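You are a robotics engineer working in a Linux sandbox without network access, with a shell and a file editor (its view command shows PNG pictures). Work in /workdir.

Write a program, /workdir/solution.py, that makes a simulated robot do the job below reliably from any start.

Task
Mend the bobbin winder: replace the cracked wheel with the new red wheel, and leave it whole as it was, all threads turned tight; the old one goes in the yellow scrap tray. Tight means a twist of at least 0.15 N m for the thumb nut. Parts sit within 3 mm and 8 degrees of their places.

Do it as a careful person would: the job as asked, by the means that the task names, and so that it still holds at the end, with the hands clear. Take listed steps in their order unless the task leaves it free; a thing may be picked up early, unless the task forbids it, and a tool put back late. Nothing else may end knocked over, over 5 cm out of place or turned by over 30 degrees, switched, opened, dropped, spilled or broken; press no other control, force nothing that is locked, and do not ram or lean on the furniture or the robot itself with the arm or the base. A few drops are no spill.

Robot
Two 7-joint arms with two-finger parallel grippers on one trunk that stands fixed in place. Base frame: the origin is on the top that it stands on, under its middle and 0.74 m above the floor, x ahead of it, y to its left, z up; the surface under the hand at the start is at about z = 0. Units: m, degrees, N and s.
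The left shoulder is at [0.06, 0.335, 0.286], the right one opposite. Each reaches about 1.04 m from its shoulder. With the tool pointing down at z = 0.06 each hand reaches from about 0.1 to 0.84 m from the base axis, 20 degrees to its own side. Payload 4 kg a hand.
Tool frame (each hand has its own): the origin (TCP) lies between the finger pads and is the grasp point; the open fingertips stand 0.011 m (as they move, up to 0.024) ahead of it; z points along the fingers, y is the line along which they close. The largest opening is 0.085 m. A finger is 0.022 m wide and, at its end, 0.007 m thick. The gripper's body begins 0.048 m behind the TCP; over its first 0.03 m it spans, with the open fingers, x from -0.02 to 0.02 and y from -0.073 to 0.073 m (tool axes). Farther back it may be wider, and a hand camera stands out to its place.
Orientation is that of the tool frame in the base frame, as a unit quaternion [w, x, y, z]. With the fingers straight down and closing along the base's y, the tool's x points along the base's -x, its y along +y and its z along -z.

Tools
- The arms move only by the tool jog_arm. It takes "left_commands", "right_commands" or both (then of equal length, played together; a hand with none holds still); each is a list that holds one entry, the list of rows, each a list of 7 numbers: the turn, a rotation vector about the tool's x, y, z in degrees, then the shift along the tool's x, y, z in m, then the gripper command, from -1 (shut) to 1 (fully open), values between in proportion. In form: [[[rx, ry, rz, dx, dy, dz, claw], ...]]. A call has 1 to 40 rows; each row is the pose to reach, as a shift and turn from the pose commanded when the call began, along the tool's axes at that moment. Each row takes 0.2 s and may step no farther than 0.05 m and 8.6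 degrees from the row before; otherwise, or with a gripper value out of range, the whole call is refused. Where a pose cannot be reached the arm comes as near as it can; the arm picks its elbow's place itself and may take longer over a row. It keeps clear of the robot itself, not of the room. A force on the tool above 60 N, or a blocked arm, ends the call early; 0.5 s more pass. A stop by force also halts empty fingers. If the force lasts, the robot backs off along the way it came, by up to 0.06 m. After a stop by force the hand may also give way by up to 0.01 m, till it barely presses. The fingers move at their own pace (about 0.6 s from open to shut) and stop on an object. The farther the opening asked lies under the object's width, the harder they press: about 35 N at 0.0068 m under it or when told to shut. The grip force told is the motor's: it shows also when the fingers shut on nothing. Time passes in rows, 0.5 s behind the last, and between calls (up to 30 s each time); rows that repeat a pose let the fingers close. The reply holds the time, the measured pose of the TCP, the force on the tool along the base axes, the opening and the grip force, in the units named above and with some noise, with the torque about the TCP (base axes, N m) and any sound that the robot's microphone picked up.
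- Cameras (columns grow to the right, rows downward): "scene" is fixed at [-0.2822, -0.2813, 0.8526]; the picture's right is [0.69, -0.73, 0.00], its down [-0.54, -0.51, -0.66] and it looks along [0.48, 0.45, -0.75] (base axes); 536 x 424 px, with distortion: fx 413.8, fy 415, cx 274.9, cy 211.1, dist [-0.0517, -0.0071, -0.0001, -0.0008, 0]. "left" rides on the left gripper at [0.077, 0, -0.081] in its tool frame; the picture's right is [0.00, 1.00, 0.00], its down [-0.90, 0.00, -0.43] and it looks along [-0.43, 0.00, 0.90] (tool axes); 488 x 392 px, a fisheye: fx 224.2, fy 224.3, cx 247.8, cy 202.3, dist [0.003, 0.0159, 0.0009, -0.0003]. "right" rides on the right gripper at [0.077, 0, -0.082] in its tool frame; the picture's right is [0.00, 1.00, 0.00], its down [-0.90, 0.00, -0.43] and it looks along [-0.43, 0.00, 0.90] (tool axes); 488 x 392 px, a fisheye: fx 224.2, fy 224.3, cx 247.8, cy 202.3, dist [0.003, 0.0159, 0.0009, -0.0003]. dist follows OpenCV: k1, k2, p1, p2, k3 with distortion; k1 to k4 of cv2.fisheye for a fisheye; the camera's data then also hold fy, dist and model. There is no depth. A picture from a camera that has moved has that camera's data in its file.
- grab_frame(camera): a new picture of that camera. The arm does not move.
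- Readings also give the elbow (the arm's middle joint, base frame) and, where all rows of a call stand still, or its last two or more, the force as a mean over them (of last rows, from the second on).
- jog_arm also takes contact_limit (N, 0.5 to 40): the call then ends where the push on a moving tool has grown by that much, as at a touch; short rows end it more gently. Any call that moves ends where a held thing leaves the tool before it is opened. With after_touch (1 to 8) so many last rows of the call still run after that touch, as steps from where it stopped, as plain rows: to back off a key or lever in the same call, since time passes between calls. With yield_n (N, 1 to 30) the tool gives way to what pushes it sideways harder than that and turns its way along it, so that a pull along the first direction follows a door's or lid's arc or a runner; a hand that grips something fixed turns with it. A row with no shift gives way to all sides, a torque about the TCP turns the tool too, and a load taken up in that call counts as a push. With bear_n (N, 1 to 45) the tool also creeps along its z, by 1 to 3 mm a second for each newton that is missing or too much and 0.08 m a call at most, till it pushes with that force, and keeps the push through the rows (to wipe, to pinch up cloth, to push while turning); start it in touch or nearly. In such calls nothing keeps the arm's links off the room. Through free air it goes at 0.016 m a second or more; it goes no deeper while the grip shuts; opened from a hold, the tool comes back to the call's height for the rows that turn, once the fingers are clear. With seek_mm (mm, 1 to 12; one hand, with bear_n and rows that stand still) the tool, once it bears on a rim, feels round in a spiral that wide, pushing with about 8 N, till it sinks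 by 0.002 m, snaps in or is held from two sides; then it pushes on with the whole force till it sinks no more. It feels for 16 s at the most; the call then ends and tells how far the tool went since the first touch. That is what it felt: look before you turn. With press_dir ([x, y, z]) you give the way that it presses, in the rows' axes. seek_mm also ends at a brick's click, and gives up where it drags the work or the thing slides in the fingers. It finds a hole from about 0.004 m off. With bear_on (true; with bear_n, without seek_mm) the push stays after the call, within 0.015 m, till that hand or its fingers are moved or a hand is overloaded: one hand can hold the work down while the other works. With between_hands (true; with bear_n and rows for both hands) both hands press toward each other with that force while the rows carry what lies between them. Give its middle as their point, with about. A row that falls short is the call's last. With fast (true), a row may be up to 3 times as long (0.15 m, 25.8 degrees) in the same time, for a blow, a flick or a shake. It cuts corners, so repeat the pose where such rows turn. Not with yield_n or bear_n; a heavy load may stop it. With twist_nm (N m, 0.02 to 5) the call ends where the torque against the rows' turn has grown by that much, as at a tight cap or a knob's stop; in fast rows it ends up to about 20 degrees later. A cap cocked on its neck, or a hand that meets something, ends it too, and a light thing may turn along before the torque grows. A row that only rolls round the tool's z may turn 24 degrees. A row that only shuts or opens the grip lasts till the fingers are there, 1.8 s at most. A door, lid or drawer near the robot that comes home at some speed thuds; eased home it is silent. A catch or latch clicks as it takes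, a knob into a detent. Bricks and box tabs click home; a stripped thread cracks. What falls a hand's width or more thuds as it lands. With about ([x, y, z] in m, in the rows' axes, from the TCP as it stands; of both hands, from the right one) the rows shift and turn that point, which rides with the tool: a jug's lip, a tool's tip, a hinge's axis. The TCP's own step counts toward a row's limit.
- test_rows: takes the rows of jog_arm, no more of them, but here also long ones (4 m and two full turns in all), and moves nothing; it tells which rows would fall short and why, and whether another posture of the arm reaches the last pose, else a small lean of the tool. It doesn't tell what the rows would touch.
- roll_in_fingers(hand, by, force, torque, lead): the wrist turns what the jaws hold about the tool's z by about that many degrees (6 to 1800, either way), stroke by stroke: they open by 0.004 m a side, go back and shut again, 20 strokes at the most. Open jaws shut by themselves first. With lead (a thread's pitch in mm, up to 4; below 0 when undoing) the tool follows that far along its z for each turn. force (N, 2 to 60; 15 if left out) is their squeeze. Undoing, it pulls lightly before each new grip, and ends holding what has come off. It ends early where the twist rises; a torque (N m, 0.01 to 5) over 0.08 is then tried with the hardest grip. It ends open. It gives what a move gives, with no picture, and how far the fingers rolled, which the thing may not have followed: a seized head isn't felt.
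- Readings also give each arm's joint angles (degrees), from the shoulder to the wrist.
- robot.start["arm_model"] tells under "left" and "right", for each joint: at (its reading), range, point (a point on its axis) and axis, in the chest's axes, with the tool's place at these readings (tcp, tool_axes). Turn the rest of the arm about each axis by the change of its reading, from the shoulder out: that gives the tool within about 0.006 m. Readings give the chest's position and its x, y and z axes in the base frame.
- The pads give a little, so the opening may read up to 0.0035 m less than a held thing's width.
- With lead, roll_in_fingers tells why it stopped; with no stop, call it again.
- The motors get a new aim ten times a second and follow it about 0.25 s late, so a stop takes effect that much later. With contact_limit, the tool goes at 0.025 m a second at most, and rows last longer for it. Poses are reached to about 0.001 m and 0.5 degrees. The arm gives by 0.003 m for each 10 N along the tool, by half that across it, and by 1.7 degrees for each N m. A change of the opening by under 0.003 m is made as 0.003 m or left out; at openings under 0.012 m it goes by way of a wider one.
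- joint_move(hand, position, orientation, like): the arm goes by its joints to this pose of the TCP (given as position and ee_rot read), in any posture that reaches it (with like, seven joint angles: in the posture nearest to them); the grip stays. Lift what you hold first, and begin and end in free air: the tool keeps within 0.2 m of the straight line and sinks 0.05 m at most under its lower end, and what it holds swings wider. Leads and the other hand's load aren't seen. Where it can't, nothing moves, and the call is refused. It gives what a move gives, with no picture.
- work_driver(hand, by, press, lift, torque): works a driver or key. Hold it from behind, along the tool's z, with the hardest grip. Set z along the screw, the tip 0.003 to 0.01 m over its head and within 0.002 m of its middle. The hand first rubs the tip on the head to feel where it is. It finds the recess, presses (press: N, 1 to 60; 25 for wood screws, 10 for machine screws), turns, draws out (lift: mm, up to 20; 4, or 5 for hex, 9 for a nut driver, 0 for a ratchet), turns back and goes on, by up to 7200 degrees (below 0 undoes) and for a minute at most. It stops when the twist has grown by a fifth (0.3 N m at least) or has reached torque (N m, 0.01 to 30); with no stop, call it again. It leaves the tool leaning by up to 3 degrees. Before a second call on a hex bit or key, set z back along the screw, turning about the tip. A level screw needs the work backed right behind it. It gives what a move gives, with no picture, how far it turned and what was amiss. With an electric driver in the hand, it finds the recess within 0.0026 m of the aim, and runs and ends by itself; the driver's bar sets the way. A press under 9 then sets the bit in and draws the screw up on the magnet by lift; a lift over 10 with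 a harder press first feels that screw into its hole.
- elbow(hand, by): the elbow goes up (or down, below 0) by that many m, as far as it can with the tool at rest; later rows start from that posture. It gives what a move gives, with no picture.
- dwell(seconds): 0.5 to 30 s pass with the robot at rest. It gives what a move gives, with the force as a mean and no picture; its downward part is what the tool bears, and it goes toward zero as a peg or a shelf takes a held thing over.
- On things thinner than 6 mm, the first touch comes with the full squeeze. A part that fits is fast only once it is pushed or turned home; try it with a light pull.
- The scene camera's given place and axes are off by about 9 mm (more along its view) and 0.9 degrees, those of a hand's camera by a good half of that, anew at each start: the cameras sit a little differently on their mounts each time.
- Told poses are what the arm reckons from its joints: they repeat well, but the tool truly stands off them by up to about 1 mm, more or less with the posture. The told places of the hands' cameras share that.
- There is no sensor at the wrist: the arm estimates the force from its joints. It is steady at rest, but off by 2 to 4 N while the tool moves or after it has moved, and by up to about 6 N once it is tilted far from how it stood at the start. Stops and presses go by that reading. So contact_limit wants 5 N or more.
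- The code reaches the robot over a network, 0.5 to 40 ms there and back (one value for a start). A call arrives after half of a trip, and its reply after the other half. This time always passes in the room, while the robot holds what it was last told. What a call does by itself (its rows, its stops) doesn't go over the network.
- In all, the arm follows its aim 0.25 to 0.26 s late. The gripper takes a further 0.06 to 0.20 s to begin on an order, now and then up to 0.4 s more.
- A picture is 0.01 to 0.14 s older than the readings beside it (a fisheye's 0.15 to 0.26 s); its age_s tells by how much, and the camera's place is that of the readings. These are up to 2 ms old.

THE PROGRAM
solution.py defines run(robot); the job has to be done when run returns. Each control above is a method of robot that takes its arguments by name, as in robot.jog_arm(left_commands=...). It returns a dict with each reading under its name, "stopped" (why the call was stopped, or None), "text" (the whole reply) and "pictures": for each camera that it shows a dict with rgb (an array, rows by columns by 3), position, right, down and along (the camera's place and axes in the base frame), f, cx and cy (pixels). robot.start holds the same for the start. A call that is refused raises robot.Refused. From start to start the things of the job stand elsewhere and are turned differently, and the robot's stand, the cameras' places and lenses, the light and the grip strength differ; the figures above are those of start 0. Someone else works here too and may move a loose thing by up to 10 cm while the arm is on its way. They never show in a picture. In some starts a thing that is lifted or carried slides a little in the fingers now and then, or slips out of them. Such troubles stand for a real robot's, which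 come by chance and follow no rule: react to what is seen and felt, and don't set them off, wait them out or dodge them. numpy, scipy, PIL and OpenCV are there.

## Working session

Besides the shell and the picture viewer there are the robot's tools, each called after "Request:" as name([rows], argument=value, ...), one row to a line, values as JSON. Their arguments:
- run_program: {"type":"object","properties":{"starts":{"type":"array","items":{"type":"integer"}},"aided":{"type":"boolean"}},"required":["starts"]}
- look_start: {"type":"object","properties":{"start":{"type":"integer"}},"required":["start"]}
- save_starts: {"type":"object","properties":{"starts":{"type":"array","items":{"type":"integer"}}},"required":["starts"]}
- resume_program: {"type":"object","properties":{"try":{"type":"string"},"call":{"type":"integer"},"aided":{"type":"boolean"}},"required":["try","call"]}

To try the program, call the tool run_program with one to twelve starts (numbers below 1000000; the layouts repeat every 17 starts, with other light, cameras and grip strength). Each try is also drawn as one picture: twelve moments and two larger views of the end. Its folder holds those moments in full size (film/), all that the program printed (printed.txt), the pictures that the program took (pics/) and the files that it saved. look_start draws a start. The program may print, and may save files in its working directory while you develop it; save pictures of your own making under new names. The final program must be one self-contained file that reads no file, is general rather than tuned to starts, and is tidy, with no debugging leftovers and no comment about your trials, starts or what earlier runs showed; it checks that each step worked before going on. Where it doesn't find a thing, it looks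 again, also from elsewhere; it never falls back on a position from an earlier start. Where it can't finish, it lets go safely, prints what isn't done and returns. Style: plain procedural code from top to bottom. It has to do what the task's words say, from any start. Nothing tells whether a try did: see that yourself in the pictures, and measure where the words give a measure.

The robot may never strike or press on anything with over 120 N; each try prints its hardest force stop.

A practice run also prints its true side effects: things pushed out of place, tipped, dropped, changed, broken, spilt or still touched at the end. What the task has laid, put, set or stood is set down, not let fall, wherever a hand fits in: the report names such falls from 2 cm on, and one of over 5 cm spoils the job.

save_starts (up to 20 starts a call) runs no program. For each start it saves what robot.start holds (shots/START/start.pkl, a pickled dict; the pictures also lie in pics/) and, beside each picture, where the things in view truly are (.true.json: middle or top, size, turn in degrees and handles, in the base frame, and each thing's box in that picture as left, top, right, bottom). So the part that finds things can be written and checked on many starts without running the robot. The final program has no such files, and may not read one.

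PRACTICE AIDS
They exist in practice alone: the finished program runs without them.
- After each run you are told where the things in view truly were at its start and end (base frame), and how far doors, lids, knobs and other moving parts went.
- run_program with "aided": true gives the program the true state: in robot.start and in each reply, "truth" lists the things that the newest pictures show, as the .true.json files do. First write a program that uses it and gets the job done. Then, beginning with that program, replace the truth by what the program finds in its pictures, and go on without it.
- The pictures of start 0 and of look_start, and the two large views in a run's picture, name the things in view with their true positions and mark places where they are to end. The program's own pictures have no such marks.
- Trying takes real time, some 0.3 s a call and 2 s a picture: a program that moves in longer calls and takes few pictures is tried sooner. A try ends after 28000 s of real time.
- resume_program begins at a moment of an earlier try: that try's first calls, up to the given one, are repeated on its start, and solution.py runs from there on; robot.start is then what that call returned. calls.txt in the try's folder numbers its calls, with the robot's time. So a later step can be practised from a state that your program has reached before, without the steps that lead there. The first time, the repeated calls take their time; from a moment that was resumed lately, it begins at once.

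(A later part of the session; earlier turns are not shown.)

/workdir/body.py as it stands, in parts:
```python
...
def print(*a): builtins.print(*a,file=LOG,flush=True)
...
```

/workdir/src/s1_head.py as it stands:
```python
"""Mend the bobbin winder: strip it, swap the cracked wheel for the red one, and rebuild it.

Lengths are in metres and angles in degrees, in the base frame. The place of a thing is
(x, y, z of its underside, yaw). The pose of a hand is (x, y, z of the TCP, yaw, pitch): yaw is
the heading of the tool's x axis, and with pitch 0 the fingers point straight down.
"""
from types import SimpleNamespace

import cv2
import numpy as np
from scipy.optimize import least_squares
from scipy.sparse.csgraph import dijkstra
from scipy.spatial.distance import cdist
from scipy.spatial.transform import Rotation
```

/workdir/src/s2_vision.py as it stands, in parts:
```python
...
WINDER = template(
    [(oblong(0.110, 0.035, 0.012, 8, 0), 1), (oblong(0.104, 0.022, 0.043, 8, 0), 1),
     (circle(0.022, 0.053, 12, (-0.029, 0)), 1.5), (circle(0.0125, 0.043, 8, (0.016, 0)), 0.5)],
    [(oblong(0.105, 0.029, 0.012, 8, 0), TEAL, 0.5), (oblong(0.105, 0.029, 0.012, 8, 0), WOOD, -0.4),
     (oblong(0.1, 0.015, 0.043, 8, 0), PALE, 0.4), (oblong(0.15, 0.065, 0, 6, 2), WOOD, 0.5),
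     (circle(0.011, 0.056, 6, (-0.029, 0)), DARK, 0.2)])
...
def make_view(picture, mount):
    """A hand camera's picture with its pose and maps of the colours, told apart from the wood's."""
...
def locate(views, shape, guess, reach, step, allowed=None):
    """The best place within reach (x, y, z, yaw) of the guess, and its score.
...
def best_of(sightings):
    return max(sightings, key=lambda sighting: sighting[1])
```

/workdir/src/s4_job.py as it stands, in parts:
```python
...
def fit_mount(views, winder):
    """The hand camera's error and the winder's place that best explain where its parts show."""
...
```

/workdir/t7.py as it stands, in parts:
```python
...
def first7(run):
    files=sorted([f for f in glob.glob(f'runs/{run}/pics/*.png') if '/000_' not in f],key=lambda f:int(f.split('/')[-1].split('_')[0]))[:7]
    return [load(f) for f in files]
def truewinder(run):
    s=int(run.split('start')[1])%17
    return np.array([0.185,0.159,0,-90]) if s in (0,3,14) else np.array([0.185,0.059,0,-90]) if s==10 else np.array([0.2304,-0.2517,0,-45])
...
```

```bash
cd /workdir; sed -n 380,720p src/s4_job.py; cat src/dbg.py
```

```text
            return
        if arm.load:
            park(job, arm, job.worker)
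        elif not take(job, name, [(job.worker, [0]), (job.worker, ALL_PITCHES), (job.helper, ALL_PITCHES)]):
            break
    raise Setback(f"the {name} could not be brought within reach")


# ---------------------------------------------------------------- the thumb nuts

STROKE = 150
THREAD_TURN = 360 * THREAD_LENGTH / THREAD_PITCH


def stroke_middle(job, arm, pose):
    """The yaw about which the hand can swing a whole stroke at a nut."""
    balls, blocks = hand_balls(arm, 0.038), obstacles(job)
    outward = pose[3] - wrist_turn(arm, pose)
    sweeps = [grid(*pose[:3, None], outward + offset + np.linspace(-0.5, 0.5, 11) * (STROKE + 10), [0])
              for offset in (0, -20, 20, -40, 40, -60, 60)]
    sweeps.sort(key=lambda sweep: -min(0.025, clearance(sweep, balls[balls[:, 3] > 0.02], blocks).min()))
    for sweep in sweeps:
        if robot_agrees(arm, [sweep[0], sweep[-1]]):
            return sweep[5, 3]
    raise Setback("there is no room to turn a thumb nut")


def nut_pose(job, name, yaw, unscrewed):
    """The grip on a nut that is so many degrees up its thread."""
    lift = THREAD_PITCH * np.clip(unscrewed, 0, THREAD_TURN) / 360
    return raised(grip_poses(job.seats[name], PARTS[name].width, [yaw], [0])[0], lift)


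def regrip(job, arm, pose):
    """Open round a nut and swing to the pose."""
    here = pose_of(*arm.aim)
    centred = np.array([*pose[:3], here[3], 0])
    poses = np.vstack([path(arm, [here, centred], 0.003), path(arm, [centred, pose], turn=16)])
    if follow(job, arm, poses, 0.036):
        raise Setback("the hand was blocked at a thumb nut")


def stroke(job, arm, name, middle, way, unscrewed, **options):
    """Turn a nut by one stroke, up (way 1) or down (-1). Tells how far, and if it was stopped."""
    start = nut_pose(job, name, middle - way * STROKE / 2, unscrewed)
    end = nut_pose(job, name, middle + way * STROKE / 2, unscrewed + way * STROKE)
    regrip(job, arm, start)
    stopped = follow(job, arm, np.vstack([start, path(arm, [start, end], turn=16)]), 0, free=False, **options)
    if abs(arm.width - PARTS[name].width) > 0.004:
        raise astray(job, name, "is not on its stud")
    return abs(wrap(measured(arm)[3] - start[3])), stopped


def lifts_off(job, arm):
    """Pull lightly at the nut in the fingers."""
    here = measured(arm)
    feel(job, arm, here, raised(here, 0.011), 7)
    return arm.position[2] > here[2] + 0.005


def unscrew(job, arm, name, pose):
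    """Undo a nut until it comes off its stud."""
    middle = stroke_middle(job, arm, pose)
    limit = job.threaded[name] + 2 * THREAD_TURN
    while job.threaded[name] < limit:
        job.threaded[name] += stroke(job, arm, name, middle, 1, job.threaded[name])[0]
        if job.threaded[name] > THREAD_TURN + STROKE / 2:
            resting = arm.position[2]
            if lifts_off(job, arm):
                hold(job, arm, name, job.seats[name] + [0, 0, THREAD_LENGTH + arm.position[2] - resting, 0], 0)
                del job.threaded[name]
                return
    raise Stuck(f"the {name} does not come off")


def start_thread(job, arm, name):
    """Stand the nut in the hand on its stud and turn it until the thread holds it."""
    on_tip = job.seats[name] + [0, 0, THREAD_LENGTH, 0]
    pose = approach(job, arm, carrying(arm.load, [on_tip], ALL_YAWS, [0]), 0, PARTS[name].width, SEAT_LIFT)
    if pose is None:
        raise Setback(f"the {name}'s stud is out of reach")
    middle = stroke_middle(job, arm, pose)
    yaws = middle + np.linspace(0.5, -0.5, 20) * STROKE
    for attempt in range(3):
        move(job, arm, [raised(carrying(arm.load, [on_tip], yaws[:1], [0])[0], SEAT_LIFT)])
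        check_hold(arm)
        pose = carrying(arm.load, [on_tip], yaws[:1], [0])[0]
        move(job, arm, [raised(pose, 0.012)], step=0.015)
        feel(job, arm, raised(pose, 0.006), raised(pose, -0.005), 5, 0.001)
        if attempt or arm.position[2] > pose[2] + 0.0012:
            seek(job, arm, 5)
        follow(job, arm, carrying(arm.load, [load_place(arm)], yaws[1:], [0]), free=False, bear_n=4)
        if not lifts_off(job, arm):
            let_go(job, arm, 0.036, job.seats[name])
            job.threaded[name] = THREAD_TURN - STROKE
            job.seated.add(name)
            return
        rise(job, arm)
    park(job, arm, arm)
    raise Setback(f"the {name} did not take the thread")


def twist_reaches(job, arm, name, middle, torque):
    regrip(job, arm, nut_pose(job, name, middle + STROKE / 4, 0))
    reply = arm.robot.roll_in_fingers(hand=arm.name, by=60, force=25, torque=torque, lead=1000 * THREAD_PITCH)
    take_reading(arm, reply, 1)
    arm.opening = arm.width
    return "torque asked" in (reply["stopped"] or "")


def tighten(job, arm, name, middle):
    """If a nut has come down on the cover, draw it up hard. Tells whether it then is tight."""
    if not twist_reaches(job, arm, name, middle, 0.18):
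        return False
    twist_reaches(job, arm, name, middle, 0.32)
    return twist_reaches(job, arm, name, middle, 0.19)


def screw_down(job, arm, name):
    """Run a nut down its thread and tighten it."""
    if np.linalg.norm(arm.position - nut_pose(job, name, 0, job.threaded[name])[:3]) > 0.012:
        pose = approach_grip(job, arm, name, [0], 0.038)
        if pose is None:
            raise Setback(f"the {name} is out of reach")
        feel(job, arm, raised(pose, 0.008), raised(pose, 0.006), 8)
    middle = stroke_middle(job, arm, measured(arm))
    while job.threaded[name] > -THREAD_TURN / 2:
        turned, stopped = stroke(job, arm, name, middle, -1, job.threaded[name], twist_nm=0.2)
        job.threaded[name] -= turned
        nearly_down = job.threaded[name] < (2 * STROKE if stopped else -2 * STROKE)
        if nearly_down and tighten(job, arm, name, middle):
            job.threaded[name] = 0
            move(job, arm, [raised(measured(arm), SEAT_LIFT)], step=0.015)
            return
    raise Stuck(f"the {name} does not get tight")


# ---------------------------------------------------------------- the steps of the job

def seek(job, arm, force):
    """Let the part in the hand feel round for its pin."""
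    jog(arm, still_rows(arm, 2), 1, bear_n=force, seek_mm=3)
    check_load(job, arm)


def push_home(job, arm, pose, engages):
    """Lower a part onto its pin. Tells how far it stays over its seat."""
    move(job, arm, [raised(pose, engages + 0.006)], step=0.015)
    here = pose
    for attempt in range(3):
        start = at_height(here, min(arm.position[2], pose[2] + engages + 0.003))
        feel(job, arm, start, at_height(here, pose[2] - 0.004), 6, 0.002)
        if arm.position[2] > pose[2] + 0.002 and attempt < 2:
            before = arm.position[2]
            seek(job, arm, 7)
            if attempt and arm.position[2] > before - 0.001:
                break
        if arm.position[2] < pose[2] + 0.002:
            break
        here = measured(arm)
    return arm.position[2] - pose[2]


def put_on(job, arm, name):
    """Slide the part in the hand onto its pin and make sure that it sits."""
    thing, seat = PARTS[name], job.seats[name]
    if thing.turns:
        changes = np.array([0] if thing.length else [0, -60, 60, -120, 120, 180])
        yaws, costs = seat[3] - arm.load.turn + changes, abs(changes) / 10
    else:
        yaws, costs = seat[3] + np.array([0, 180]), 0
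    pose = approach(job, arm, carrying(arm.load, [seat], yaws, [0]), costs, thing.width, SEAT_LIFT, least=-0.005)
    if pose is None:
        park(job, arm, arm)
        raise Setback(f"the seat of the {name} is out of reach")
    facing = pose[3] + arm.load.turn
    for twist in (0, 20, -20) if name == "crank" else (0, 0, 0):
        check_hold(arm)
        yaw = facing - arm.load.turn if thing.turns else pose[3]
        pose = carrying(arm.load, [seat], [yaw + twist], [0])[0]
        short = push_home(job, arm, pose, thing.engages)
        if short < min(0.006, thing.engages - 0.005):
            break
        feel(job, arm, measured(arm), at_height(measured(arm), pose[2] + thing.engages + 0.004), 16, 0.003)
        move(job, arm, [raised(pose, SEAT_LIFT)], step=0.015)
    else:
        park(job, arm, arm)
        raise Setback(f"the {name} did not go onto its pin")
    if twist:
        follow(job, arm, carrying(arm.load, [load_place(arm)], yaw + twist * np.linspace(0.8, 0, 5), [0]), free=False)
    let_go(job, arm, thing.width + 0.014, np.array([*seat[:3], facing]))
    move(job, arm, [raised(pose, SEAT_LIFT)], step=0.015)
    place, margin = sight(look(arm), name, job.places[name], 0.006)
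    off = apart(place, seat)
    if (margin > 0.1 and off > 0.0035) if short < 0.002 else (margin < 0 or off > 0.0015):
        raise astray(job, name, "does not sit right")
    job.seated.add(name)


def in_tray(job, name):
    return beside(job.places[name], blocks_of("tray", job.places["tray"])[:1])[0] < -0.01


def put_in_tray(job, arm):
    """Set the wheel in the hand down in the tray. Tells False if this hand cannot reach it."""
    load, planned = arm.load, job.places["tray"]
    places = placed(planned, grid([0, -0.012, 0.012, -0.022, 0.022], [0, -0.012, 0.012], [TRAY_FLOOR]))
    poses = carrying(load, places, ALL_YAWS, load.pitch + np.array([0, -7, 7, -14, 14, -21, 21]))
    poses[:, 2] += 0.017 * abs(np.sin(np.radians(poses[:, 4] - load.pitch)))
    room = clearance(poses, hand_balls(arm, 0.044), blocks_of("tray", planned)[1:])
    poses, room = poses[room > 0.004], room[room > 0.004]
    costs = abs(poses[:, 4] - load.pitch) / 10 - 200 * np.minimum(room, 0.014)
    pose = approach(job, arm, poses, costs, 0.044, 0.045, ["tray"], 0.008)
    if pose is None:
        return False
    find(job, arm, "tray")
    pose[:2] += job.places["tray"][:2] - planned[:2]
    set_down(job, arm, pose, TRAY_FLOOR, 0.009)
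    find(job, arm, "tray")
    if not in_tray(job, load.name):
        raise astray(job, load.name, "is not in the tray")
    return True


def take_off(job, name):
    fetch(job, name)
    park(job, job.worker, job.worker)


def scrap(job, name):
    """Bring a part to the tray; where one hand cannot, it sets the part down for the other."""
    for _ in range(4):
        arms = [job.worker, job.helper] if job.active is job.worker else [job.helper, job.worker]
        if "tray" in job.lost:
            hunt(job, "tray")
            job.lost.discard("tray")
        if not job.active.load and not take(job, name, [(arm, ALL_PITCHES) for arm in arms]):
            if in_tray(job, name):
                return
            break
        if put_in_tray(job, job.active):
            return
        taker = job.helper if job.active is job.worker else job.worker
        park(job, job.active, taker)
        job.taken += blocks_of(name, job.places[name])
        use(job, taker)
    raise Setback(f"neither hand can bring the {name} to the tray")


def put_back(job, name):
    if name not in job.threaded:
        fetch(job, name)
        (start_thread if name in NUTS else put_on)(job, job.worker, name)
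    if name in NUTS:
        screw_down(job, job.worker, name)


def get_ready(job):
    """Clear the idle hand away, learn where everything is, and keep room for what needs it."""
    move(job, job.helper, [at_height(measured(job.helper), job.helper.home[2]), job.helper.home])
    move(job, job.worker, [at_height(measured(job.worker), HIGH)])
    surveyor, views = job.worker, survey(job)
    spans = [apart(seat_of(job.places["winder"], name), surveyor.shoulder) for name in NUTS]
    if min(spans) < 0.25 or max(spans) > 0.71:
        job.worker, job.helper = job.helper, job.worker
        use(job, job.worker)
    calibrate(job)
    winder = job.places["winder"]
    job.seats = {name: seat_of(winder, name) for name in PARTS}
    job.seated = set(PARTS) - {"red wheel"}
    job.places.update({name: job.seats[name] for name in job.seated})
    for view in views:
        view.position, view.axes = remounted(*view.told, surveyor.mount)
    if "leaflet" in job.places:
        job.places["leaflet"] = locate(views, LEAFLET, job.places["leaflet"], (0.03, 0.03, 0, 4), 0.008)[0]
        job.taken = [block(job.places["leaflet"], 0, 0.3, 0.215, 0.2, 0, 0)]
    job.bare = map_bare_table(views)
    for name in ("tray", "red wheel"):
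        job.places[name], margin = search_table(job, views, name, winder, 0.45)
        if margin <= 0:
            hunt(job, name)
    if np.isinf(lean_needed(job.worker, job.places["tray"][None], [0, 16, -16])[0]):
        reserve(job, "cracked wheel", job.helper)
    reserve(job, "cover", job.worker)


STEPS = [
    ("find the winder, the red wheel and the tray", get_ready, ()),
    *[(f"take off the {name}", take_off, (name,)) for name in ("bobbin", "crank", *NUTS, "cover")],
    ("put the cracked wheel in the tray", scrap, ("cracked wheel",)),
    *[(f"fit the {name}", put_back, (name,)) for name in ("red wheel", "cover", *NUTS, "crank", "bobbin")]]


def free_hand(job, arm):
    """After a setback, open fingers that have shut on nothing and lift the hand off the work."""
    if not arm.load and not arm.opening:
        grip(job, arm, min(WIDE_OPEN, arm.width + 0.012))
    rise(job, arm)


def persist(job, step, arguments):
    for job.setbacks in range(10):
        try:
            if job.setbacks:
                free_hand(job, job.active)
            return step(job, *arguments)
        except Setback as setback:
            trouble = setback
    raise Stuck(str(trouble))


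def clear_hands(job):
    """Set down whatever is still held and take the hand away from the work."""
    arm = job.active
    for action in (lambda: free_hand(job, arm),
                   lambda: arm.load and park(job, arm, job.worker),
                   lambda: go_home(job, arm)):
        try:
            action()
        except (Setback, arm.robot.Refused) as trouble:
            print(f"While clearing the hands: {trouble}")


def run(robot):
    worker, helper = sorted((make_arm(robot, name) for name in SHOULDERS), key=lambda arm: abs(arm.position[1]))
    outward = np.sign(helper.shoulder[1])
    helper.home = np.array([0.315, 0.585 * outward, 0.4, 45 * outward, 0])
    worker.home = np.array([*worker.position[:2], HIGH, bearing(worker.position - worker.shoulder), 0])
    job = SimpleNamespace(
        worker=worker, helper=helper, active=worker, places={}, seats={}, seated=set(), lost=set(),
        turns={name: thing.grip for name, thing in PARTS.items()}, threaded={name: 0 for name in NUTS},
        taken=[], reserved={}, bare=None, setbacks=0, chance=np.random.default_rng(0))
    for index, (_, step, arguments) in enumerate(STEPS):
        try:
            persist(job, step, arguments)
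        except (Stuck, robot.Refused) as trouble:
            clear_hands(job)
            print(f"Stopped because {trouble}. Not done: " + "; ".join(what for what, _, _ in STEPS[index:]) + ".")
            return
    clear_hands(job)
    print("The winder is mended and the cracked wheel is in the tray.")


# ================= development logging (not part of the final program)
import time as _time, pickle as _pickle, traceback as _tb
_LOG = open('log.txt', 'w'); _T = SimpleNamespace(t=0.0, t0=_time.time(), truth=[], calls=0, job=None, pic=0, recs=[])
def _log(*a): print('%6.1f' % _T.t, *a, file=_LOG, flush=True)
def _f(p, k=4): return None if p is None else [round(float(x), k if i < 3 else 1) for i, x in enumerate(p)]
_NAMES = {'bobbin': 'orange bobbin', 'crank': 'crank wheel', 'first nut': 'thumb nut', 'second nut': 'thumb nut', 'cover': 'winder cover', 'tray': 'yellow scrap tray'}
def _true(name, near):
    c = [t for t in _T.truth if t['name'] == _NAMES.get(name, name)]
    if not c: return ''
    t = min(c, key=lambda t: apart(t['centre'], near))
    return 'TRUE %s z%s yaw %s tilt %s d=%s' % (t["centre"][:2], t["foot_top_z"], t["yaw"], t["tilt"], [round(1000 * float(near[i] - t["centre"][i]), 1) for i in (0, 1)])
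class _Spy:
    def __init__(s, r): s.r = r; s.start = r.start; s.Refused = r.Refused
    def __getattr__(s, n):
        def call(**k):
            t0 = _time.time()
            try: r = getattr(s.r, n)(**k)
            except s.Refused as e:
                _log('REFUSED', n, e, {a: b for a, b in k.items()}); raise
            _T.calls += 1; _T.t = r.get('time_s', _T.t)
            if n == 'grab_frame':
                _T.truth = [t for t in r.get('truth', []) if 'centre' in t] + [dict(t, name=t['name'], old=1) for t in _T.truth if not any(u['name'] == t['name'] for u in r.get('truth', []))]; _T.pic = _T.calls; _log('  pic', _T.calls, k['camera'])
                _T.recs.append(dict(call=_T.calls, camera=k['camera'], truth=_T.truth, pic={a: b for a, b in r['pictures'][k['camera']].items() if a != 'rgb'}))
            elif n == 'test_rows':
                if 'every row' not in r['text']: _log('  test:', r['text'].replace('\n', ' ')[:170])
            else:
                h = k.get('hand') or ('left' if 'left_commands' in k else 'right')
                w, x, y, z = r[h + '_ee_rot']; rows = k.get(h + '_commands', [[]])[0]
                extra = [l for l in r['text'].split('\n') if not l.startswith(('left_', 'right_', 'chest', 'time_s', 'stopped', 'mean force')) and 'elbow' not in l]
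                _log('  #%d' % _T.calls, h[0], n[:3], len(rows), {a: b for a, b in k.items() if 'commands' not in a and a != 'hand'} or '', _f(pose_of(r[h + '_position'], Rotation.from_quat([x, y, z, w]))), 'w', r[h + '_gripper_width'], r[h + '_finger_force'], 'F', r[h + '_wrist_force'], 'el', _f(r[h + '_elbow'], 2), ('STOP ' + r['stopped'][:130]) if r['stopped'] else '', ' | '.join(extra)[:260])
            return r
        return call
def _wrap(name, say):
    f = globals()[name]
    def g(*a, **k):
        t0 = _time.process_time()
        try: r = f(*a, **k)
        except (Setback, Stuck) as e:
            if not getattr(e, 'said', 0): _log('!!', type(e).__name__, e, 'in', name); e.said = 1
            raise
        m = say(r, *a, **k)
        if m: _log(name, m, 'cpu %.1f' % (_time.process_time() - t0) if _time.process_time() - t0 > 1 else '')
        return r
    globals()[name] = g
def _note(kind, name, **k):
    if _T.recs:
        arms = [a for a in (_T.job.worker, _T.job.helper) if a.name == _T.recs[-1]['camera']]
        _T.recs[-1].setdefault('uses', []).append(dict(kind=kind, name=name, mount=arms[0].mount, position=arms[0].position, quat=arms[0].rotation.as_quat(), places=dict(_T.job.places), **k))
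_wrap('survey', lambda r, job: {n: _f(p) for n, p in job.places.items()})
_wrap('fit_mount', lambda r, *a: (np.round(r[0][:3] * 1000, 1), np.round(np.degrees(r[0][3:]), 2), _f(r[1]), round(r[1][3], 2)))
for _n in ('search_table', 'search_heaps'):
    _wrap(_n, lambda r, job, views, name, around, reach, _n=_n: _note(_n, name, around=around, result=r, count=len(views), reach=reach) or (name, _f(r[0]), round(r[1], 2), _true(name, r[0])))
_wrap('sight', lambda r, view, name, place, reach: _note('sight', name, around=place, result=r) or (name, _f(r[0]), round(r[1], 2), 'moved', np.round((r[0][:2] - place[:2]) * 1000, 1), _true(name, r[0])))
_wrap('approach', lambda r, job, arm, *a, **k: arm.name + ' ' + str(_f(r)))
_wrap('find_route', lambda r, job, arm, goal, *a: 'NONE to %s' % _f(goal) if r is None else len(r) > 1 and str([_f(c, 3) for c in r]))
_wrap('push_home', lambda r, job, arm, pose, e: 'short %.1f side %s' % (r * 1000, np.round((arm.position - pose[:3])[:2] * 1000, 1)))
_wrap('stroke_middle', lambda r, job, arm, pose: 'rel %.0f' % wrap(r - pose[3] + wrist_turn(arm, pose)))
_wrap('lifts_off', lambda r, job, arm: '%s %s' % (r, job.threaded))
_wrap('twist_reaches', lambda r, job, arm, name, *a: (arm.robot.grab_frame(camera=arm.name) if _AIDED else 0, '%s %s %s' % (r, job.threaded, _true(name, job.seats[name])))[1])
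for _n in ('pick', 'put_on', 'park', 'set_down', 'put_in_tray', 'start_thread', 'screw_down', 'unscrew', 'travel', 'move', 'follow', 'hunt', 'find', 'close_on', 'calibrate'): _wrap(_n, lambda *a, **k: None)
_check_hold = check_hold
def check_hold(arm):
    b, t = arm.load.offset.copy(), arm.load.turn
    _check_hold(arm); _note('hold', arm.load.name, before=b, turn=t, after=arm.load.offset)
    _log('check_hold', arm.load.name, np.round(b * 1000, 1), round(t, 1), '->', np.round(arm.load.offset * 1000, 1), round(arm.load.turn, 1), _true(arm.load.name, load_place(arm)))
_hold = hold
def hold(job, arm, name, place, pitch):
    _hold(job, arm, name, place, pitch)
    _log('hold', name, np.round(arm.load.offset * 1000, 1), 'pitch', pitch, 'askew' * bool(arm.load.askew))
_persist = persist
def persist(job, step, arguments):
    _T.job = job
    _log('=====', step.__name__, arguments, 'real %.0f' % (_time.time() - _T.t0))
    try: _persist(job, step, arguments)
    finally:
        _pickle.dump(_T.recs, open('recs.pkl', 'wb'))
    if step is get_ready:
        _log({n: _f(p) for n, p in job.places.items() if n not in job.seated}, 'reserved', {n: _f(b[0][:3]) for n, b in job.reserved.items()})
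        np.save('bare.npy', job.bare.astype(np.float16))
_run = run
def run(robot):
    global _AIDED
    _AIDED = 'truth' in robot.start
    try: _run(_Spy(robot))
    except Exception:
        _log(_tb.format_exc()); print(_tb.format_exc()[-600:])
    _log('end real %.0f' % (_time.time() - _T.t0))
```

```bash
cd /workdir; cat t7.py; cat ev.py; ls runs; cat lg.sh
```

```text
from ev import *
import os,re
def first7(run):
    files=sorted([f for f in glob.glob(f'runs/{run}/pics/*.png') if '/000_' not in f],key=lambda f:int(f.split('/')[-1].split('_')[0]))[:7]
    return [load(f) for f in files]
def truewinder(run):
    s=int(run.split('start')[1])%17
    return np.array([0.185,0.159,0,-90]) if s in (0,3,14) else np.array([0.185,0.059,0,-90]) if s==10 else np.array([0.2304,-0.2517,0,-45])
if __name__=='__main__':
  for run in sys.argv[1:]:
    pics=first7(run); views=[make_view(p,np.zeros(6)) for p in pics]
    w,sc=locate(views[:3],WINDER,(0.3,0,0,0),(0.3,0.6,0,180),0.018)
    ls=g['least_squares']; out=[]
    def spy(*a,**k): r=ls(*a,**k); out.append(r); return r
    g['least_squares']=spy
    try: m,wd=fit_mount(views[3:],w)
    except Setback as e: print('FAILED'); m,wd=out[-1].x[:6],np.array([*out[-1].x[6:8],0,np.degrees(out[-1].x[8])])
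    g['least_squares']=ls
    res=np.hypot(*out[-1].fun[:-6].reshape(-1,2).T)*1000
    print(run,round(sc,2),'err',np.round((wd-truewinder(run))*[1000,1000,0,1],1)[[0,1,3]],'mount',np.round(m[:3]*1000,1),np.round(np.degrees(m[3:]),1),'n',len(res),np.round(np.sort(res),1))
import pickle, glob, sys, numpy as np
from dev import *
from types import SimpleNamespace as NS
g=module('s1_head.py','s2_vision.py','s3_motion.py','s4_job.py'); globals().update({k:v for k,v in g.items() if not k.startswith('__')})
NAMES={'bobbin':'orange bobbin','crank':'crank wheel','first nut':'thumb nut','second nut':'thumb nut','cover':'winder cover','tray':'yellow scrap tray'}
def recs(run):
    r=pickle.load(open(f'runs/{run}/recs.pkl','rb'))
    files=sorted([f for f in glob.glob(f'runs/{run}/pics/*.png') if '/000_' not in f],key=lambda f:int(f.split('/')[-1].split('_')[0]))
    cams=[(f,json.load(open(f[:-4]+'.json'))) for f in files]; i=0
    for x in r:
        while i<len(cams) and not (np.allclose(cams[i][1]['position'],x['pic']['position'],atol=2e-4) and np.allclose(cams[i][1]['right'],x['pic']['right'],atol=2e-3)): i+=1
        if i>=len(cams): break
        x['truth']=[t for t in x['truth'] if 'centre' in t]; x['file']=cams[i][0]; i+=1
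        x['pic']['rgb']=cv2.imread(x['file'])[:,:,::-1].copy()
        yield x
002_start0
003_start0
004_start0
005_start0
006_start0
007_start0
008_start1
008_start10
008_start11
008_start14
008_start16
008_start3
008_start4
008_start6
009_start0
009_start2
009_start3
009_start8
010_start1
010_start11
010_start2
010_start3
011_start1
011_start10
011_start11
011_start12
011_start14
011_start16
011_start2
011_start4
011_start5
011_start6
011_start7
011_start8
#!/bin/bash
# lg.sh run [from to] : summary, or all lines in a time span
if [ -z "$2" ]; then grep -v '^ *[0-9.]* *#\|  pic \|find_route' runs/$1/log.txt; else awk -v a=$2 -v b=$3 '$1>=a && $1<=b' runs/$1/log.txt; fi | sed -E 's/np\.float64\(([^)]*)\)/\1/g; s/(left|right) joints allow a turn about the tool.s z of: /J/; s/; the commanded pose[^J]*//; s/stopped in row/row/; s/the force on the tool changed by as much as was asked/touch/; s/\((left|right) hand\)//' | cut -c1-${W:-230}
```

```bash
cd /workdir; cat > t12.py <<'E'
from t7 import *
import time
for run in sys.argv[1:]:
    pics=first7(run); views=[make_view(p,np.zeros(6)) for p in pics]
    w,sc=locate(views[:3],WINDER,(0.3,0,0,0),(0.3,0.6,0,180),0.018)
    t=time.time()
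    e=[locate(views[3:],WINDER,w+[0,0,0,f],(0.024,0.024,0.018,5),0.008) for f in (0,180)]
    try: m,wd=fit_mount(views[3:],best_of(e)[0]); err=np.round((wd-truewinder(run))*[1000,1000,0,1],1)[[0,1,3]]
    except Setback: err='FAILED'
    print(run,round(sc,2),[round(x[1],2) for x in e],np.round(best_of(e)[0],4),err,round(time.time()-t,1))
E
python3 t12.py $(ls runs | grep '^01[01]')
```

```text
010_start1 1.49 [1.77, 1.6] [ 2.35200e-01 -2.52900e-01 -9.30000e-03 -4.51748e+01] [-0.8  0.6 -0.2] 0.8
010_start11 1.82 [1.78, 1.49] [ 2.3870e-01 -2.4710e-01  7.0000e-03 -4.5035e+01] [-1.9 -0.1 -0.1] 0.9
010_start2 1.61 [1.85, 1.68] [ 2.29600e-01 -2.53100e-01  1.22000e-02 -4.44406e+01] [-0.6  0.6 -0.7] 0.8
010_start3 1.89 [1.87, 1.69] [ 1.81000e-01  1.53900e-01 -1.00000e-03 -9.04196e+01] [-0.  -1.1 -0.4] 0.9
011_start1 1.51 [1.79, 1.61] [ 2.34400e-01 -2.52400e-01 -8.80000e-03 -4.52448e+01] [-0.9  0.4 -0.5] 0.8
011_start10 1.91 [1.87, 1.65] [ 1.91700e-01  5.40000e-02  3.00000e-03 -8.96678e+01] [0.4 0.1 0.3] 0.8
011_start11 1.82 [1.76, 1.51] [ 2.39100e-01 -2.45200e-01  6.00000e-03 -4.45455e+01] [-1.6  0.  -0.5] 0.9
011_start12 1.69 [1.7, 1.55] [ 2.323e-01 -2.593e-01  1.620e-02 -4.500e+01] [-0.5  0.1  0.3] 0.9
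011_start14 1.78 [1.84, 1.65] [ 1.81000e-01  1.60000e-01  5.70000e-03 -9.05245e+01] [-0.1  0.3  0.2] 0.9
011_start16 1.8 [1.79, 1.59] [ 2.28700e-01 -2.53600e-01  2.80000e-03 -4.52447e+01] [-0.2 -0.2 -0.1] 0.8
011_start2 1.62 [1.84, 1.67] [ 2.29600e-01 -2.53100e-01  1.22000e-02 -4.47203e+01] [-0.8  0.5 -0.4] 0.8
011_start4 1.75 [1.8, 1.67] [ 2.24800e-01 -2.54900e-01  2.00000e-03 -4.49476e+01] [-0.8 -0.2 -0.5] 0.8
011_start5 1.79 [1.77, 1.62] [ 2.30700e-01 -2.54100e-01  1.20000e-03 -4.53496e+01] [ 0.5 -0.4  0. ] 0.8
011_start6 1.73 [1.76, 1.64] [ 2.34800e-01 -2.51600e-01  3.70000e-03 -4.58741e+01] [-1.1 -0.3 -0.2] 0.8
011_start7 1.89 [1.93, 1.74] [ 2.30200e-01 -2.52600e-01 -3.20000e-03 -4.41259e+01] [-0.2  0.6 -0.3] 0.8
011_start8 1.75 [1.81, 1.7] [ 2.2670e-01 -2.5370e-01  2.7000e-03 -4.4021e+01] [-0.8  0.3  0.3] 0.8
```

Request:
run_program(starts=[8,11,16,0], aided=true)

```text
start 8: the program ran to its end; ended at 807 s after 363 calls; force stops 0; side effects: none; picture: runs/012_start8/film.png
truly, at the start (base frame, m): drive wheel middle [0.21, -0.231, 0.034], turned -45.0 degrees; red wheel middle [0.146, -0.084, 0.006], turned -178.0 degrees; winder cover middle [0.231, -0.252, 0.039], turned -45.0 degrees; crank wheel middle [0.21, -0.231, 0.06], turned -45.0 degrees; orange bobbin middle [0.261, -0.282, 0.05], turned -45.0 degrees; thumb nut middle [0.167, -0.188, 0.05], turned -45.0 degrees; thumb nut middle [0.294, -0.315, 0.05], turned -45.0 degrees; cracked wheel middle [0.242, -0.263, 0.02], turned -45.0 degrees; winder scrap top [0.421, -0.499, 0.004], turned -45.0 degrees; leaflet middle [0.447, -0.081, 0.133], turned -36.0 degrees; yellow scrap tray middle [0.421, -0.499, 0.013], turned -45.0 degrees
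truly, at the end (base frame, m): drive wheel middle [0.21, -0.231, 0.034], turned -45.0 degrees; red wheel middle [0.242, -0.263, 0.02], turned -133.0 degrees; winder cover middle [0.231, -0.252, 0.038], turned -45.0 degrees; crank wheel middle [0.21, -0.231, 0.06], turned -48.0 degrees; orange bobbin middle [0.261, -0.282, 0.05], turned -30.0 degrees; thumb nut middle [0.167, -0.188, 0.05], turned 14.0 degrees; thumb nut middle [0.294, -0.315, 0.05], turned 158.0 degrees; cracked wheel middle [0.422, -0.496, 0.01], turned -31.0 degrees; winder scrap top [0.421, -0.499, 0.004], turned -45.0 degrees; leaflet middle [0.447, -0.081, 0.133], turned -36.0 degrees; yellow scrap tray middle [0.421, -0.499, 0.013], turned -45.0 degrees
The winder is mended and the cracked wheel is in the tray.

start 11: the program ran to its end; ended at 937 s after 405 calls; force stops 0; side effects: none; picture: runs/012_start11/film.png
truly, at the start (base frame, m): drive wheel middle [0.21, -0.231, 0.034], turned -45.0 degrees; red wheel middle [0.172, -0.412, 0.006], turned 58.0 degrees; winder cover middle [0.23, -0.252, 0.039], turned -45.0 degrees; crank wheel middle [0.21, -0.231, 0.06], turned -45.0 degrees; orange bobbin middle [0.261, -0.282, 0.05], turned -45.0 degrees; thumb nut middle [0.167, -0.188, 0.05], turned -45.0 degrees; thumb nut middle [0.294, -0.315, 0.05], turned -45.0 degrees; cracked wheel middle [0.242, -0.263, 0.02], turned -45.0 degrees; winder scrap top [0.421, -0.499, 0.004], turned -45.0 degrees; yellow scrap tray middle [0.421, -0.499, 0.013], turned -45.0 degrees; leaflet middle [0.328, -0.098, 0.133], turned -36.0 degrees
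truly, at the end (base frame, m): drive wheel middle [0.21, -0.231, 0.034], turned -45.0 degrees; winding spindle middle [0.26, -0.282, 0.035], turned -45.0 degrees; red wheel middle [0.242, -0.263, 0.02], turned -29.0 degrees; winder cover middle [0.23, -0.252, 0.038], turned -45.0 degrees; crank wheel middle [0.21, -0.232, 0.06], turned -47.0 degrees; orange bobbin middle [0.261, -0.283, 0.05], turned -31.0 degrees; thumb nut middle [0.167, -0.188, 0.05], turned 134.0 degrees; thumb nut middle [0.294, -0.315, 0.05], turned 23.0 degrees; cracked wheel middle [0.413, -0.496, 0.01], turned -30.0 degrees; winder scrap top [0.421, -0.499, 0.004], turned -45.0 degrees; leaflet middle [0.328, -0.098, 0.133], turned -36.0 degrees; yellow scrap tray middle [0.421, -0.499, 0.013], turned -45.0 degrees
The winder is mended and the cracked wheel is in the tray.

start 16: the program ran to its end; ended at 808 s after 348 calls; force stops 0; side effects: none; picture: runs/012_start16/film.png
truly, at the start (base frame, m): drive wheel middle [0.21, -0.231, 0.034], turned -45.0 degrees; red wheel middle [0.065, -0.193, 0.006], turned 80.0 degrees; winder cover middle [0.23, -0.252, 0.039], turned -45.0 degrees; crank wheel middle [0.21, -0.231, 0.06], turned -45.0 degrees; orange bobbin middle [0.261, -0.282, 0.05], turned -45.0 degrees; thumb nut middle [0.167, -0.188, 0.05], turned -45.0 degrees; thumb nut middle [0.294, -0.315, 0.05], turned -45.0 degrees; cracked wheel middle [0.242, -0.263, 0.02], turned -45.0 degrees; winder scrap top [0.311, -0.409, 0.004], turned -171.0 degrees; leaflet middle [0.349, -0.142, 0.133], turned -45.0 degrees; yellow scrap tray middle [0.311, -0.409, 0.013], turned -171.0 degrees
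truly, at the end (base frame, m): drive wheel middle [0.21, -0.231, 0.034], turned -45.0 degrees; red wheel middle [0.242, -0.263, 0.02], turned 169.0 degrees; winder cover middle [0.23, -0.252, 0.038], turned -45.0 degrees; crank wheel middle [0.209, -0.231, 0.06], turned -45.0 degrees; orange bobbin middle [0.26, -0.282, 0.05], turned -45.0 degrees; thumb nut middle [0.167, -0.188, 0.05], turned 0.0 degrees; thumb nut middle [0.294, -0.315, 0.05], turned 19.0 degrees; cracked wheel middle [0.314, -0.407, 0.01], turned -75.0 degrees; winder scrap top [0.311, -0.409, 0.004], turned -171.0 degrees; leaflet middle [0.349, -0.142, 0.133], turned -45.0 degrees; yellow scrap tray middle [0.311, -0.409, 0.013], turned -171.0 degrees
The winder is mended and the cracked wheel is in the tray.

start 0: the program ran to its end; ended at 779 s after 350 calls; force stops 0; side effects: none; picture: runs/012_start0/film.png
truly, at the start (base frame, m): drive wheel middle [0.185, 0.188, 0.034], turned -90.0 degrees; winding spindle middle [0.185, 0.116, 0.035], turned -90.0 degrees; red wheel middle [0.1, 0.186, 0.006], turned -117.0 degrees; winder cover middle [0.185, 0.159, 0.039], turned -90.0 degrees; crank wheel middle [0.185, 0.188, 0.06], turned -90.0 degrees; orange bobbin middle [0.185, 0.116, 0.05], turned -90.0 degrees; thumb nut middle [0.185, 0.249, 0.05], turned -90.0 degrees; thumb nut middle [0.185, 0.069, 0.05], turned -90.0 degrees; cracked wheel middle [0.185, 0.143, 0.02], turned -90.0 degrees; winder scrap top [0.145, -0.15, 0.004], turned -90.0 degrees; leaflet middle [0.5, 0.103, 0.133], turned -87.0 degrees; yellow scrap tray middle [0.145, -0.15, 0.013], turned -90.0 degrees
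truly, at the end (base frame, m): drive wheel middle [0.185, 0.188, 0.034], turned -90.0 degrees; winding spindle middle [0.185, 0.116, 0.035], turned -90.0 degrees; red wheel middle [0.185, 0.143, 0.02], turned -71.0 degrees; winder cover middle [0.186, 0.159, 0.038], turned -90.0 degrees; crank wheel middle [0.185, 0.188, 0.06], turned -88.0 degrees; orange bobbin middle [0.185, 0.116, 0.05], turned -75.0 degrees; thumb nut middle [0.185, 0.249, 0.05], turned -39.0 degrees; thumb nut middle [0.185, 0.069, 0.05], turned 11.0 degrees; cracked wheel middle [0.146, -0.135, 0.01], turned -134.0 degrees; winder scrap top [0.145, -0.15, 0.004], turned -90.0 degrees; leaflet middle [0.5, 0.103, 0.133], turned -87.0 degrees
The winder is mended and the cracked wheel is in the tray.
```

```bash
cd /workdir; W=200 ./lg.sh 012_start11
```

```text
   0.0 ===== get_ready () real 0
  13.9 survey {'winder': [0.2165, -0.2568, 0.0, -45.0], 'leaflet': [0.2619, -0.1824, 0.0, -36.5]} cpu 1.9
  18.1 approach left [0.1811, -0.2215, 0.125, 45.0, 0.0] 
  19.5 approach left [0.2518, -0.2922, 0.125, 45.0, 0.0] 
  22.8 approach left [0.2165, -0.2568, 0.125, -45.0, 0.0] 
  26.0 approach left [0.2306, -0.271, 0.125, -135.0, 0.0] 
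  26.0 fit_mount (array([-1. ,  6.1,  9.2]), array([-0.33, -0.58,  0.1 ]), [0.2287, -0.252, 0.0, -45.5], -45.5) 
  26.0 search_table ('tray', [0.4127, -0.4967, 0.0, -46.0], 0.53, 'TRUE [0.421, -0.499] z[0.0, 0.025] yaw -45.0 tilt 0 d=[-8.3, 2.3]') 
  26.0 search_table ('red wheel', [0.1669, -0.411, 0.0, 0.0], 0.45, 'TRUE [0.172, -0.412] z[0.0, 0.012] yaw 58.0 tilt 0 d=[-5.1, 1.0]') 
  26.0 {'winder': [0.2287, -0.252, 0.0, -45.5], 'leaflet': [0.2679, -0.1776, 0.0, -36.6], 'tray': [0.4127, -0.4967, 0.0, -46.0], 'red wheel': [0.1669, -0.411, 0.0, 0.0]} reserved {'cracked wheel': [0.
  26.0 ===== take_off ('bobbin',) real 33
  32.4 approach left [0.2588, -0.2827, 0.0707, -45.5, 0.0] 
  36.6 hold bobbin [ 0.5  0.  26.8] pitch 0.0 
  39.6   test: left hand would fall short: row 3 (row 3: the arm would meet the robot's body; short by 0.038 m and 0.0 degrees; no clear posture reaches the last pose from here; it does
  39.6   test: left hand would fall short: row 3 (row 3: the arm would meet the robot's body; short by 0.038 m and 0.0 degrees; no clear posture reaches the last pose from here; it does
  43.2 approach left [0.3639, -0.2966, 0.0268, 239.7, 0.0] 
  49.3 ===== take_off ('crank',) real 57
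  52.3 approach left [0.2084, -0.2313, 0.0693, -135.5, 0.0] 
  56.9 hold crank [-0.3  0.  25.1] pitch 0.0 
  59.9   test: left hand would fall short: row 5 (row 5: the arm would meet the robot's body; short by 0.01 m and 1.0 degrees; no clear posture reaches the last pose from here; it does 
  59.9   test: left hand would fall short: row 4, 5 (row 4: the arm would meet the other arm; short by 0.015 m and 6.0 degrees; no clear posture reaches the last pose from here; it does
  64.1 approach left [-0.0115, -0.1172, 0.0251, -120.5, 0.0] 
  70.4 ===== take_off ('first nut',) real 83
  73.5 approach left [0.1656, -0.1878, 0.0697, 284.5, 0.0] 
  77.5 stroke_middle rel 60 
 188.9 lifts_off True {'first nut': 2253.61344205407, 'second nut': 0} 
 188.9 hold first nut [ 0.3 -0.  26.3] pitch 0 
 193.6 approach left [0.0934, -0.1918, 0.0263, 327.2, 0.0] 
 200.3 ===== take_off ('second nut',) real 259
 203.3 approach left [0.2918, -0.3162, 0.0697, 284.5, 0.0] 
 207.7 stroke_middle rel 0 
 312.9 lifts_off True {'second nut': 2258.01727068974} 
 312.9 hold second nut [-3.5  0.  27. ] pitch 0 
 316.8 approach left [0.1719, -0.3134, 0.027, 335.4, 0.0] 
 326.2 ===== take_off ('cover',) real 434
 328.2 approach left [0.2287, -0.252, 0.0589, -45.5, 0.0] 
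 333.0 hold cover [-0.   0.  24.6] pitch 0.0 
 341.0 approach left [0.0187, -0.192, 0.0246, 239.5, 0.0] 
 343.0 !! Setback the cover slipped out of the fingers in follow
 350.0 approach left [0.1389, -0.1127, 0.16, 180.0, 0.0] 
 353.5 approach left [-0.0611, -0.1127, 0.16, 270.0, 0.0] 
 355.4 approach left [0.0989, -0.1527, 0.16, 240.0, 0.0] 
 355.4 search_table ('cover', [0.0167, -0.1913, 0.0, -121.2], 0.51, 'TRUE [0.019, -0.192] z[0.0, 0.009] yaw -121.0 tilt 0 d=[-2.3, 0.7]') cpu 1.6
 355.4 search_heaps ('cover', [0.0165, -0.1914, 0.0, -121.3], 0.51, 'TRUE [0.019, -0.192] z[0.0, 0.009] yaw -121.0 tilt 0 d=[-2.5, 0.6]') cpu 11.7
 370.5 approach left [0.0167, -0.1913, 0.0249, -121.2, 0.0] 
 375.2 hold cover [-0.2 -0.  24.9] pitch 0.0 
 378.1 approach left [0.0186, -0.1922, 0.0249, 239.5, 0.0] 
 384.4 ===== scrap ('cracked wheel',) real 504
 388.7 approach left [0.2399, -0.2634, 0.0399, -45.5, 0.0] 
 393.4 hold cracked wheel [-0.2  0.  25.1] pitch 0.0 
 396.4 approach left None 
 399.9 approach left [0.2137, -0.3572, 0.0251, 269.4, 0.0] 
 415.4 approach right [0.2213, -0.3595, 0.0275, 344.2, -16.0] 
 415.4 search_table ('cracked wheel', [0.2159, -0.3539, 0.0, 0.0], 0.09, 'TRUE [0.215, -0.358] z[0.0, 0.012] yaw -90.0 tilt 0 d=[0.9, 4.1]') 
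 420.2 hold cracked wheel [ 0.1  0.  29.1] pitch -16.0 
 424.9 approach right [0.4184, -0.491, 0.032, 45.0, -16.0] 
 424.9 search_table ('tray', [0.4176, -0.4944, 0.0, -51.5], 0.27, 'TRUE [0.421, -0.499] z[0.0, 0.025] yaw -45.0 tilt 0 d=[-3.4, 4.6]') 
 431.7 search_table ('tray', [0.4199, -0.4959, 0.0, -43.3], 0.39, 'TRUE [0.421, -0.499] z[0.0, 0.025] yaw -45.0 tilt 0 d=[-1.1, 3.1]') 
 431.7 ===== put_back ('red wheel',) real 551
 435.6 approach left None 
 435.6   test: left hand would fall short: row 4, 5 (row 4: the arm would meet the other arm; short by 0.05 m and 20.0 degrees; another posture of the arm reaches the last pose)
 435.6   test: left hand would fall short: row 4, 5 (row 4: the arm would meet the other arm; short by 0.052 m and 15.0 degrees; another posture of the arm reaches the last pose)
 440.5 approach left [0.1723, -0.4078, 0.0275, 210.0, 24.0] 
 440.5 search_table ('red wheel', [0.1726, -0.4118, 0.0, 0.0], 0.5, 'TRUE [0.172, -0.412] z[0.0, 0.012] yaw 58.0 tilt 0 d=[0.6, 0.2]') 
 445.3 hold red wheel [-5.6  0.  27.7] pitch 24.0 
 453.1 approach left [0.1184, -0.12, 0.0276, 29.5, 24.0] 
 465.3 approach left [0.1233, -0.1168, 0.0259, 224.4, 0.0] 
 465.3 search_table ('red wheel', [0.1231, -0.1177, 0.0, 0.0], 0.54, 'TRUE [0.124, -0.118] z[0.0, 0.012] yaw -119.0 tilt 0 d=[-0.9, 0.3]') 
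 472.1 hold red wheel [ 0.  -0.  31.8] pitch 0.0 
 477.4 approach left [0.2399, -0.2634, 0.0458, -45.5, 0.0] 
 477.4 check_hold red wheel [ 0.  -0.  31.8] 135.9 -> [-0.2  0.3 31.8] 135.9 TRUE [0.242, -0.263] z[0.063, 0.076] yaw -29.0 tilt 1 d=[-2.1, -0.0]
 481.8 push_home short -0.4 side [0.5 0.3] 
 484.2 sight ('red wheel', [0.2403, -0.2633, 0.014, 90.4], 0.59, 'moved', array([0.4, 0.1]), 'TRUE [0.242, -0.263] z[0.014, 0.026] yaw -29.0 tilt 0 d=[-1.7, -0.3]') 
 484.2 ===== put_back ('cover',) real 615
 489.3 approach left [0.0183, -0.1922, 0.0249, 239.6, 0.0] 
 489.3 search_table ('cover', [0.0349, -0.1664, 0.0, -119.0], 0.47, 'TRUE [0.036, -0.167] z[0.0, 0.009] yaw -119.0 tilt 0 d=[-1.1, 0.6]') 
 489.3 !! Setback the cover is not where it was in find
 494.6 approach left [0.0583, -0.1122, 0.16, 300.0, 0.0] 
 497.2 approach left [-0.0217, -0.1122, 0.16, 240.0, 0.0] 
 499.0 approach left [0.0183, -0.1522, 0.16, 270.0, 0.0] 
 499.0 search_table ('cover', [0.034, -0.1671, 0.0, -119.2], 0.52, 'TRUE [0.036, -0.167] z[0.0, 0.009] yaw -119.0 tilt 0 d=[-2.0, -0.1]') cpu 3.0
 499.0 search_heaps ('cover', [0.115, -0.0659, 0.0, -150.4], -0.03, 'TRUE [0.036, -0.167] z[0.0, 0.009] yaw -119.0 tilt 0 d=[79.0, 101.1]') cpu 20.5
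 524.5 approach left [0.0237, -0.1854, 0.0249, -119.2, 0.0] 
 529.2 hold cover [-21.    0.   25.3] pitch 0.0 
 535.5 approach left [0.2434, -0.267, 0.0593, -45.5, 0.0] 
 535.5 check_hold cover [-21.    0.   25.3] 0 -> [-21.4   0.8  23.8] -0.0 TRUE [0.23, -0.251] z[0.084, 0.093] yaw -45.0 tilt 0 d=[-1.3, -0.7]
 540.7 push_home short 1.3 side [ 0.1 -0. ] 
 543.2 sight ('cover', [0.2291, -0.252, 0.034, -45.9], 0.42, 'moved', array([0.4, 0. ]), 'TRUE [0.23, -0.252] z[0.034, 0.043] yaw -45.0 tilt 0 d=[-0.9, 0.0]') 
 543.2 ===== put_back ('first nut',) real 701
 548.0 approach left [0.0938, -0.1921, 0.0267, 207.4, 0.0] 
 548.0 search_table ('first nut', [0.0943, -0.193, 0.0, 0.0], 0.26, 'TRUE [0.095, -0.193] z[0.0, 0.015] yaw -47.0 tilt 0 d=[-0.7, -0.0]') 
 552.8 hold first nut [ 0.3 -0.  27.3] pitch 0.0 
 558.0 approach left [0.1655, -0.1875, 0.0763, 285.0, 0.0] 
 558.0 stroke_middle rel 60 
 562.1 check_hold first nut [ 0.3 -0.  27.3] 152.8 -> [-1.3 -0.4 27.3] 152.8 TRUE [0.167, -0.188] z[0.1, 0.115] yaw 162.0 tilt 0 d=[-2.8, -1.0]
 573.1 lifts_off False {} 
 574.0 stroke_middle rel 60 
 693.1 twist_reaches True {'first nut': -24.21814356471242} TRUE [0.167, -0.188] z[0.043, 0.057] yaw 144.0 tilt 0 d=[-1.4, 0.2] 
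 706.8 twist_reaches True {'first nut': -24.21814356471242} TRUE [0.167, -0.188] z[0.043, 0.057] yaw 134.0 tilt 0 d=[-1.4, 0.2] 
 721.4 twist_reaches True {'first nut': -24.21814356471242} TRUE [0.167, -0.188] z[0.043, 0.057] yaw 134.0 tilt 0 d=[-1.4, 0.2] 
 722.9 ===== put_back ('second nut',) real 933
 725.3 approach left [0.1687, -0.3125, 0.0267, -24.6, 0.0] 
 725.3 search_table ('second nut', [0.1697, -0.3135, 0.0, 0.0], 0.4, 'TRUE [0.171, -0.313] z[0.0, 0.015] yaw 22.0 tilt 0 d=[-1.3, -0.5]') 
 729.6 hold second nut [-0.   0.  26.4] pitch 0.0 
 733.4 approach left [0.2918, -0.3162, 0.0754, 285.0, 0.0] 
 733.4 stroke_middle rel 0 
 736.1 check_hold second nut [-0.   0.  26.4] 24.6 -> [-0.4  0.5 26.4] 24.6 TRUE [0.293, -0.317] z[0.099, 0.114] yaw 51.0 tilt 1 d=[-1.3, -0.1]
 747.0 lifts_off False {'first nut': 0} 
 748.1 stroke_middle rel 0 
 863.0 twist_reaches True {'first nut': 0, 'second nut': 38.779164763892965} TRUE [0.294, -0.315] z[0.043, 0.057] yaw 31.0 tilt 0 d=[-2.2, -1.2] 
 877.0 twist_reaches True {'first nut': 0, 'second nut': 38.779164763892965} TRUE [0.294, -0.315] z[0.043, 0.057] yaw 24.0 tilt 0 d=[-2.2, -1.2] 
 891.2 twist_reaches True {'first nut': 0, 'second nut': 38.779164763892965} TRUE [0.294, -0.315] z[0.043, 0.057] yaw 23.0 tilt 0 d=[-2.2, -1.2] 
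 892.8 ===== put_back ('crank',) real 1217
 896.6 approach left [-0.0112, -0.1173, 0.0253, 239.7, 0.0] 
 896.6 search_table ('crank', [-0.0115, -0.1173, 0.0, -24.8], 0.42, 'TRUE [-0.01, -0.118] z[0.0, 0.032] yaw -30.0 tilt 0 d=[-1.5, 0.7]') 
 901.4 hold crank [-0.1 -0.  25.6] pitch 0.0 
 906.5 approach left [0.2082, -0.2314, 0.0696, -141.1, 0.0] 
 906.5 check_hold crank [-0.1 -0.  25.6] 95.6 -> [-0.3  0.6 25.6] 91.5 TRUE [0.21, -0.232] z[0.094, 0.126] yaw -51.0 tilt 0 d=[-1.8, 1.1]
 910.7 push_home short -0.3 side [0.4 0.2] 
 913.2 sight ('crank', [0.2085, -0.2316, 0.044, -51.5], 0.5, 'moved', array([ 0.2, -0.3]), 'TRUE [0.21, -0.232] z[0.044, 0.076] yaw -47.0 tilt 0 d=[-1.5, 0.4]') 
 913.2 ===== put_back ('bobbin',) real 1253
 916.2 approach left [0.3638, -0.2967, 0.0267, 584.8, 0.0] 
 916.2 search_table ('bobbin', [0.3642, -0.2961, 0.0, 0.0], 0.39, 'TRUE [0.365, -0.296] z[0.0, 0.012] yaw -121.0 tilt 0 d=[-0.8, -0.1]') 
 920.5 hold bobbin [-0.1 -0.  26.8] pitch 0.0 
 925.4 approach left [0.2589, -0.2827, 0.0708, -45.5, 0.0] 
 925.4 check_hold bobbin [-0.1 -0.  26.8] 135.3 -> [-0.   0.5 26.8] 135.3 TRUE [0.26, -0.283] z[0.095, 0.107] yaw -31.0 tilt 0 d=[-1.7, 0.0]
 930.1 push_home short -0.2 side [ 0.1 -0.8] 
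 932.8 sight ('bobbin', [0.2588, -0.2832, 0.044, 89.8], 0.27, 'moved', array([ 0. , -0.6]), 'TRUE [0.261, -0.283] z[0.044, 0.055] yaw -31.0 tilt 0 d=[-2.2, -0.2]') 
 937.3 end real 1287
```

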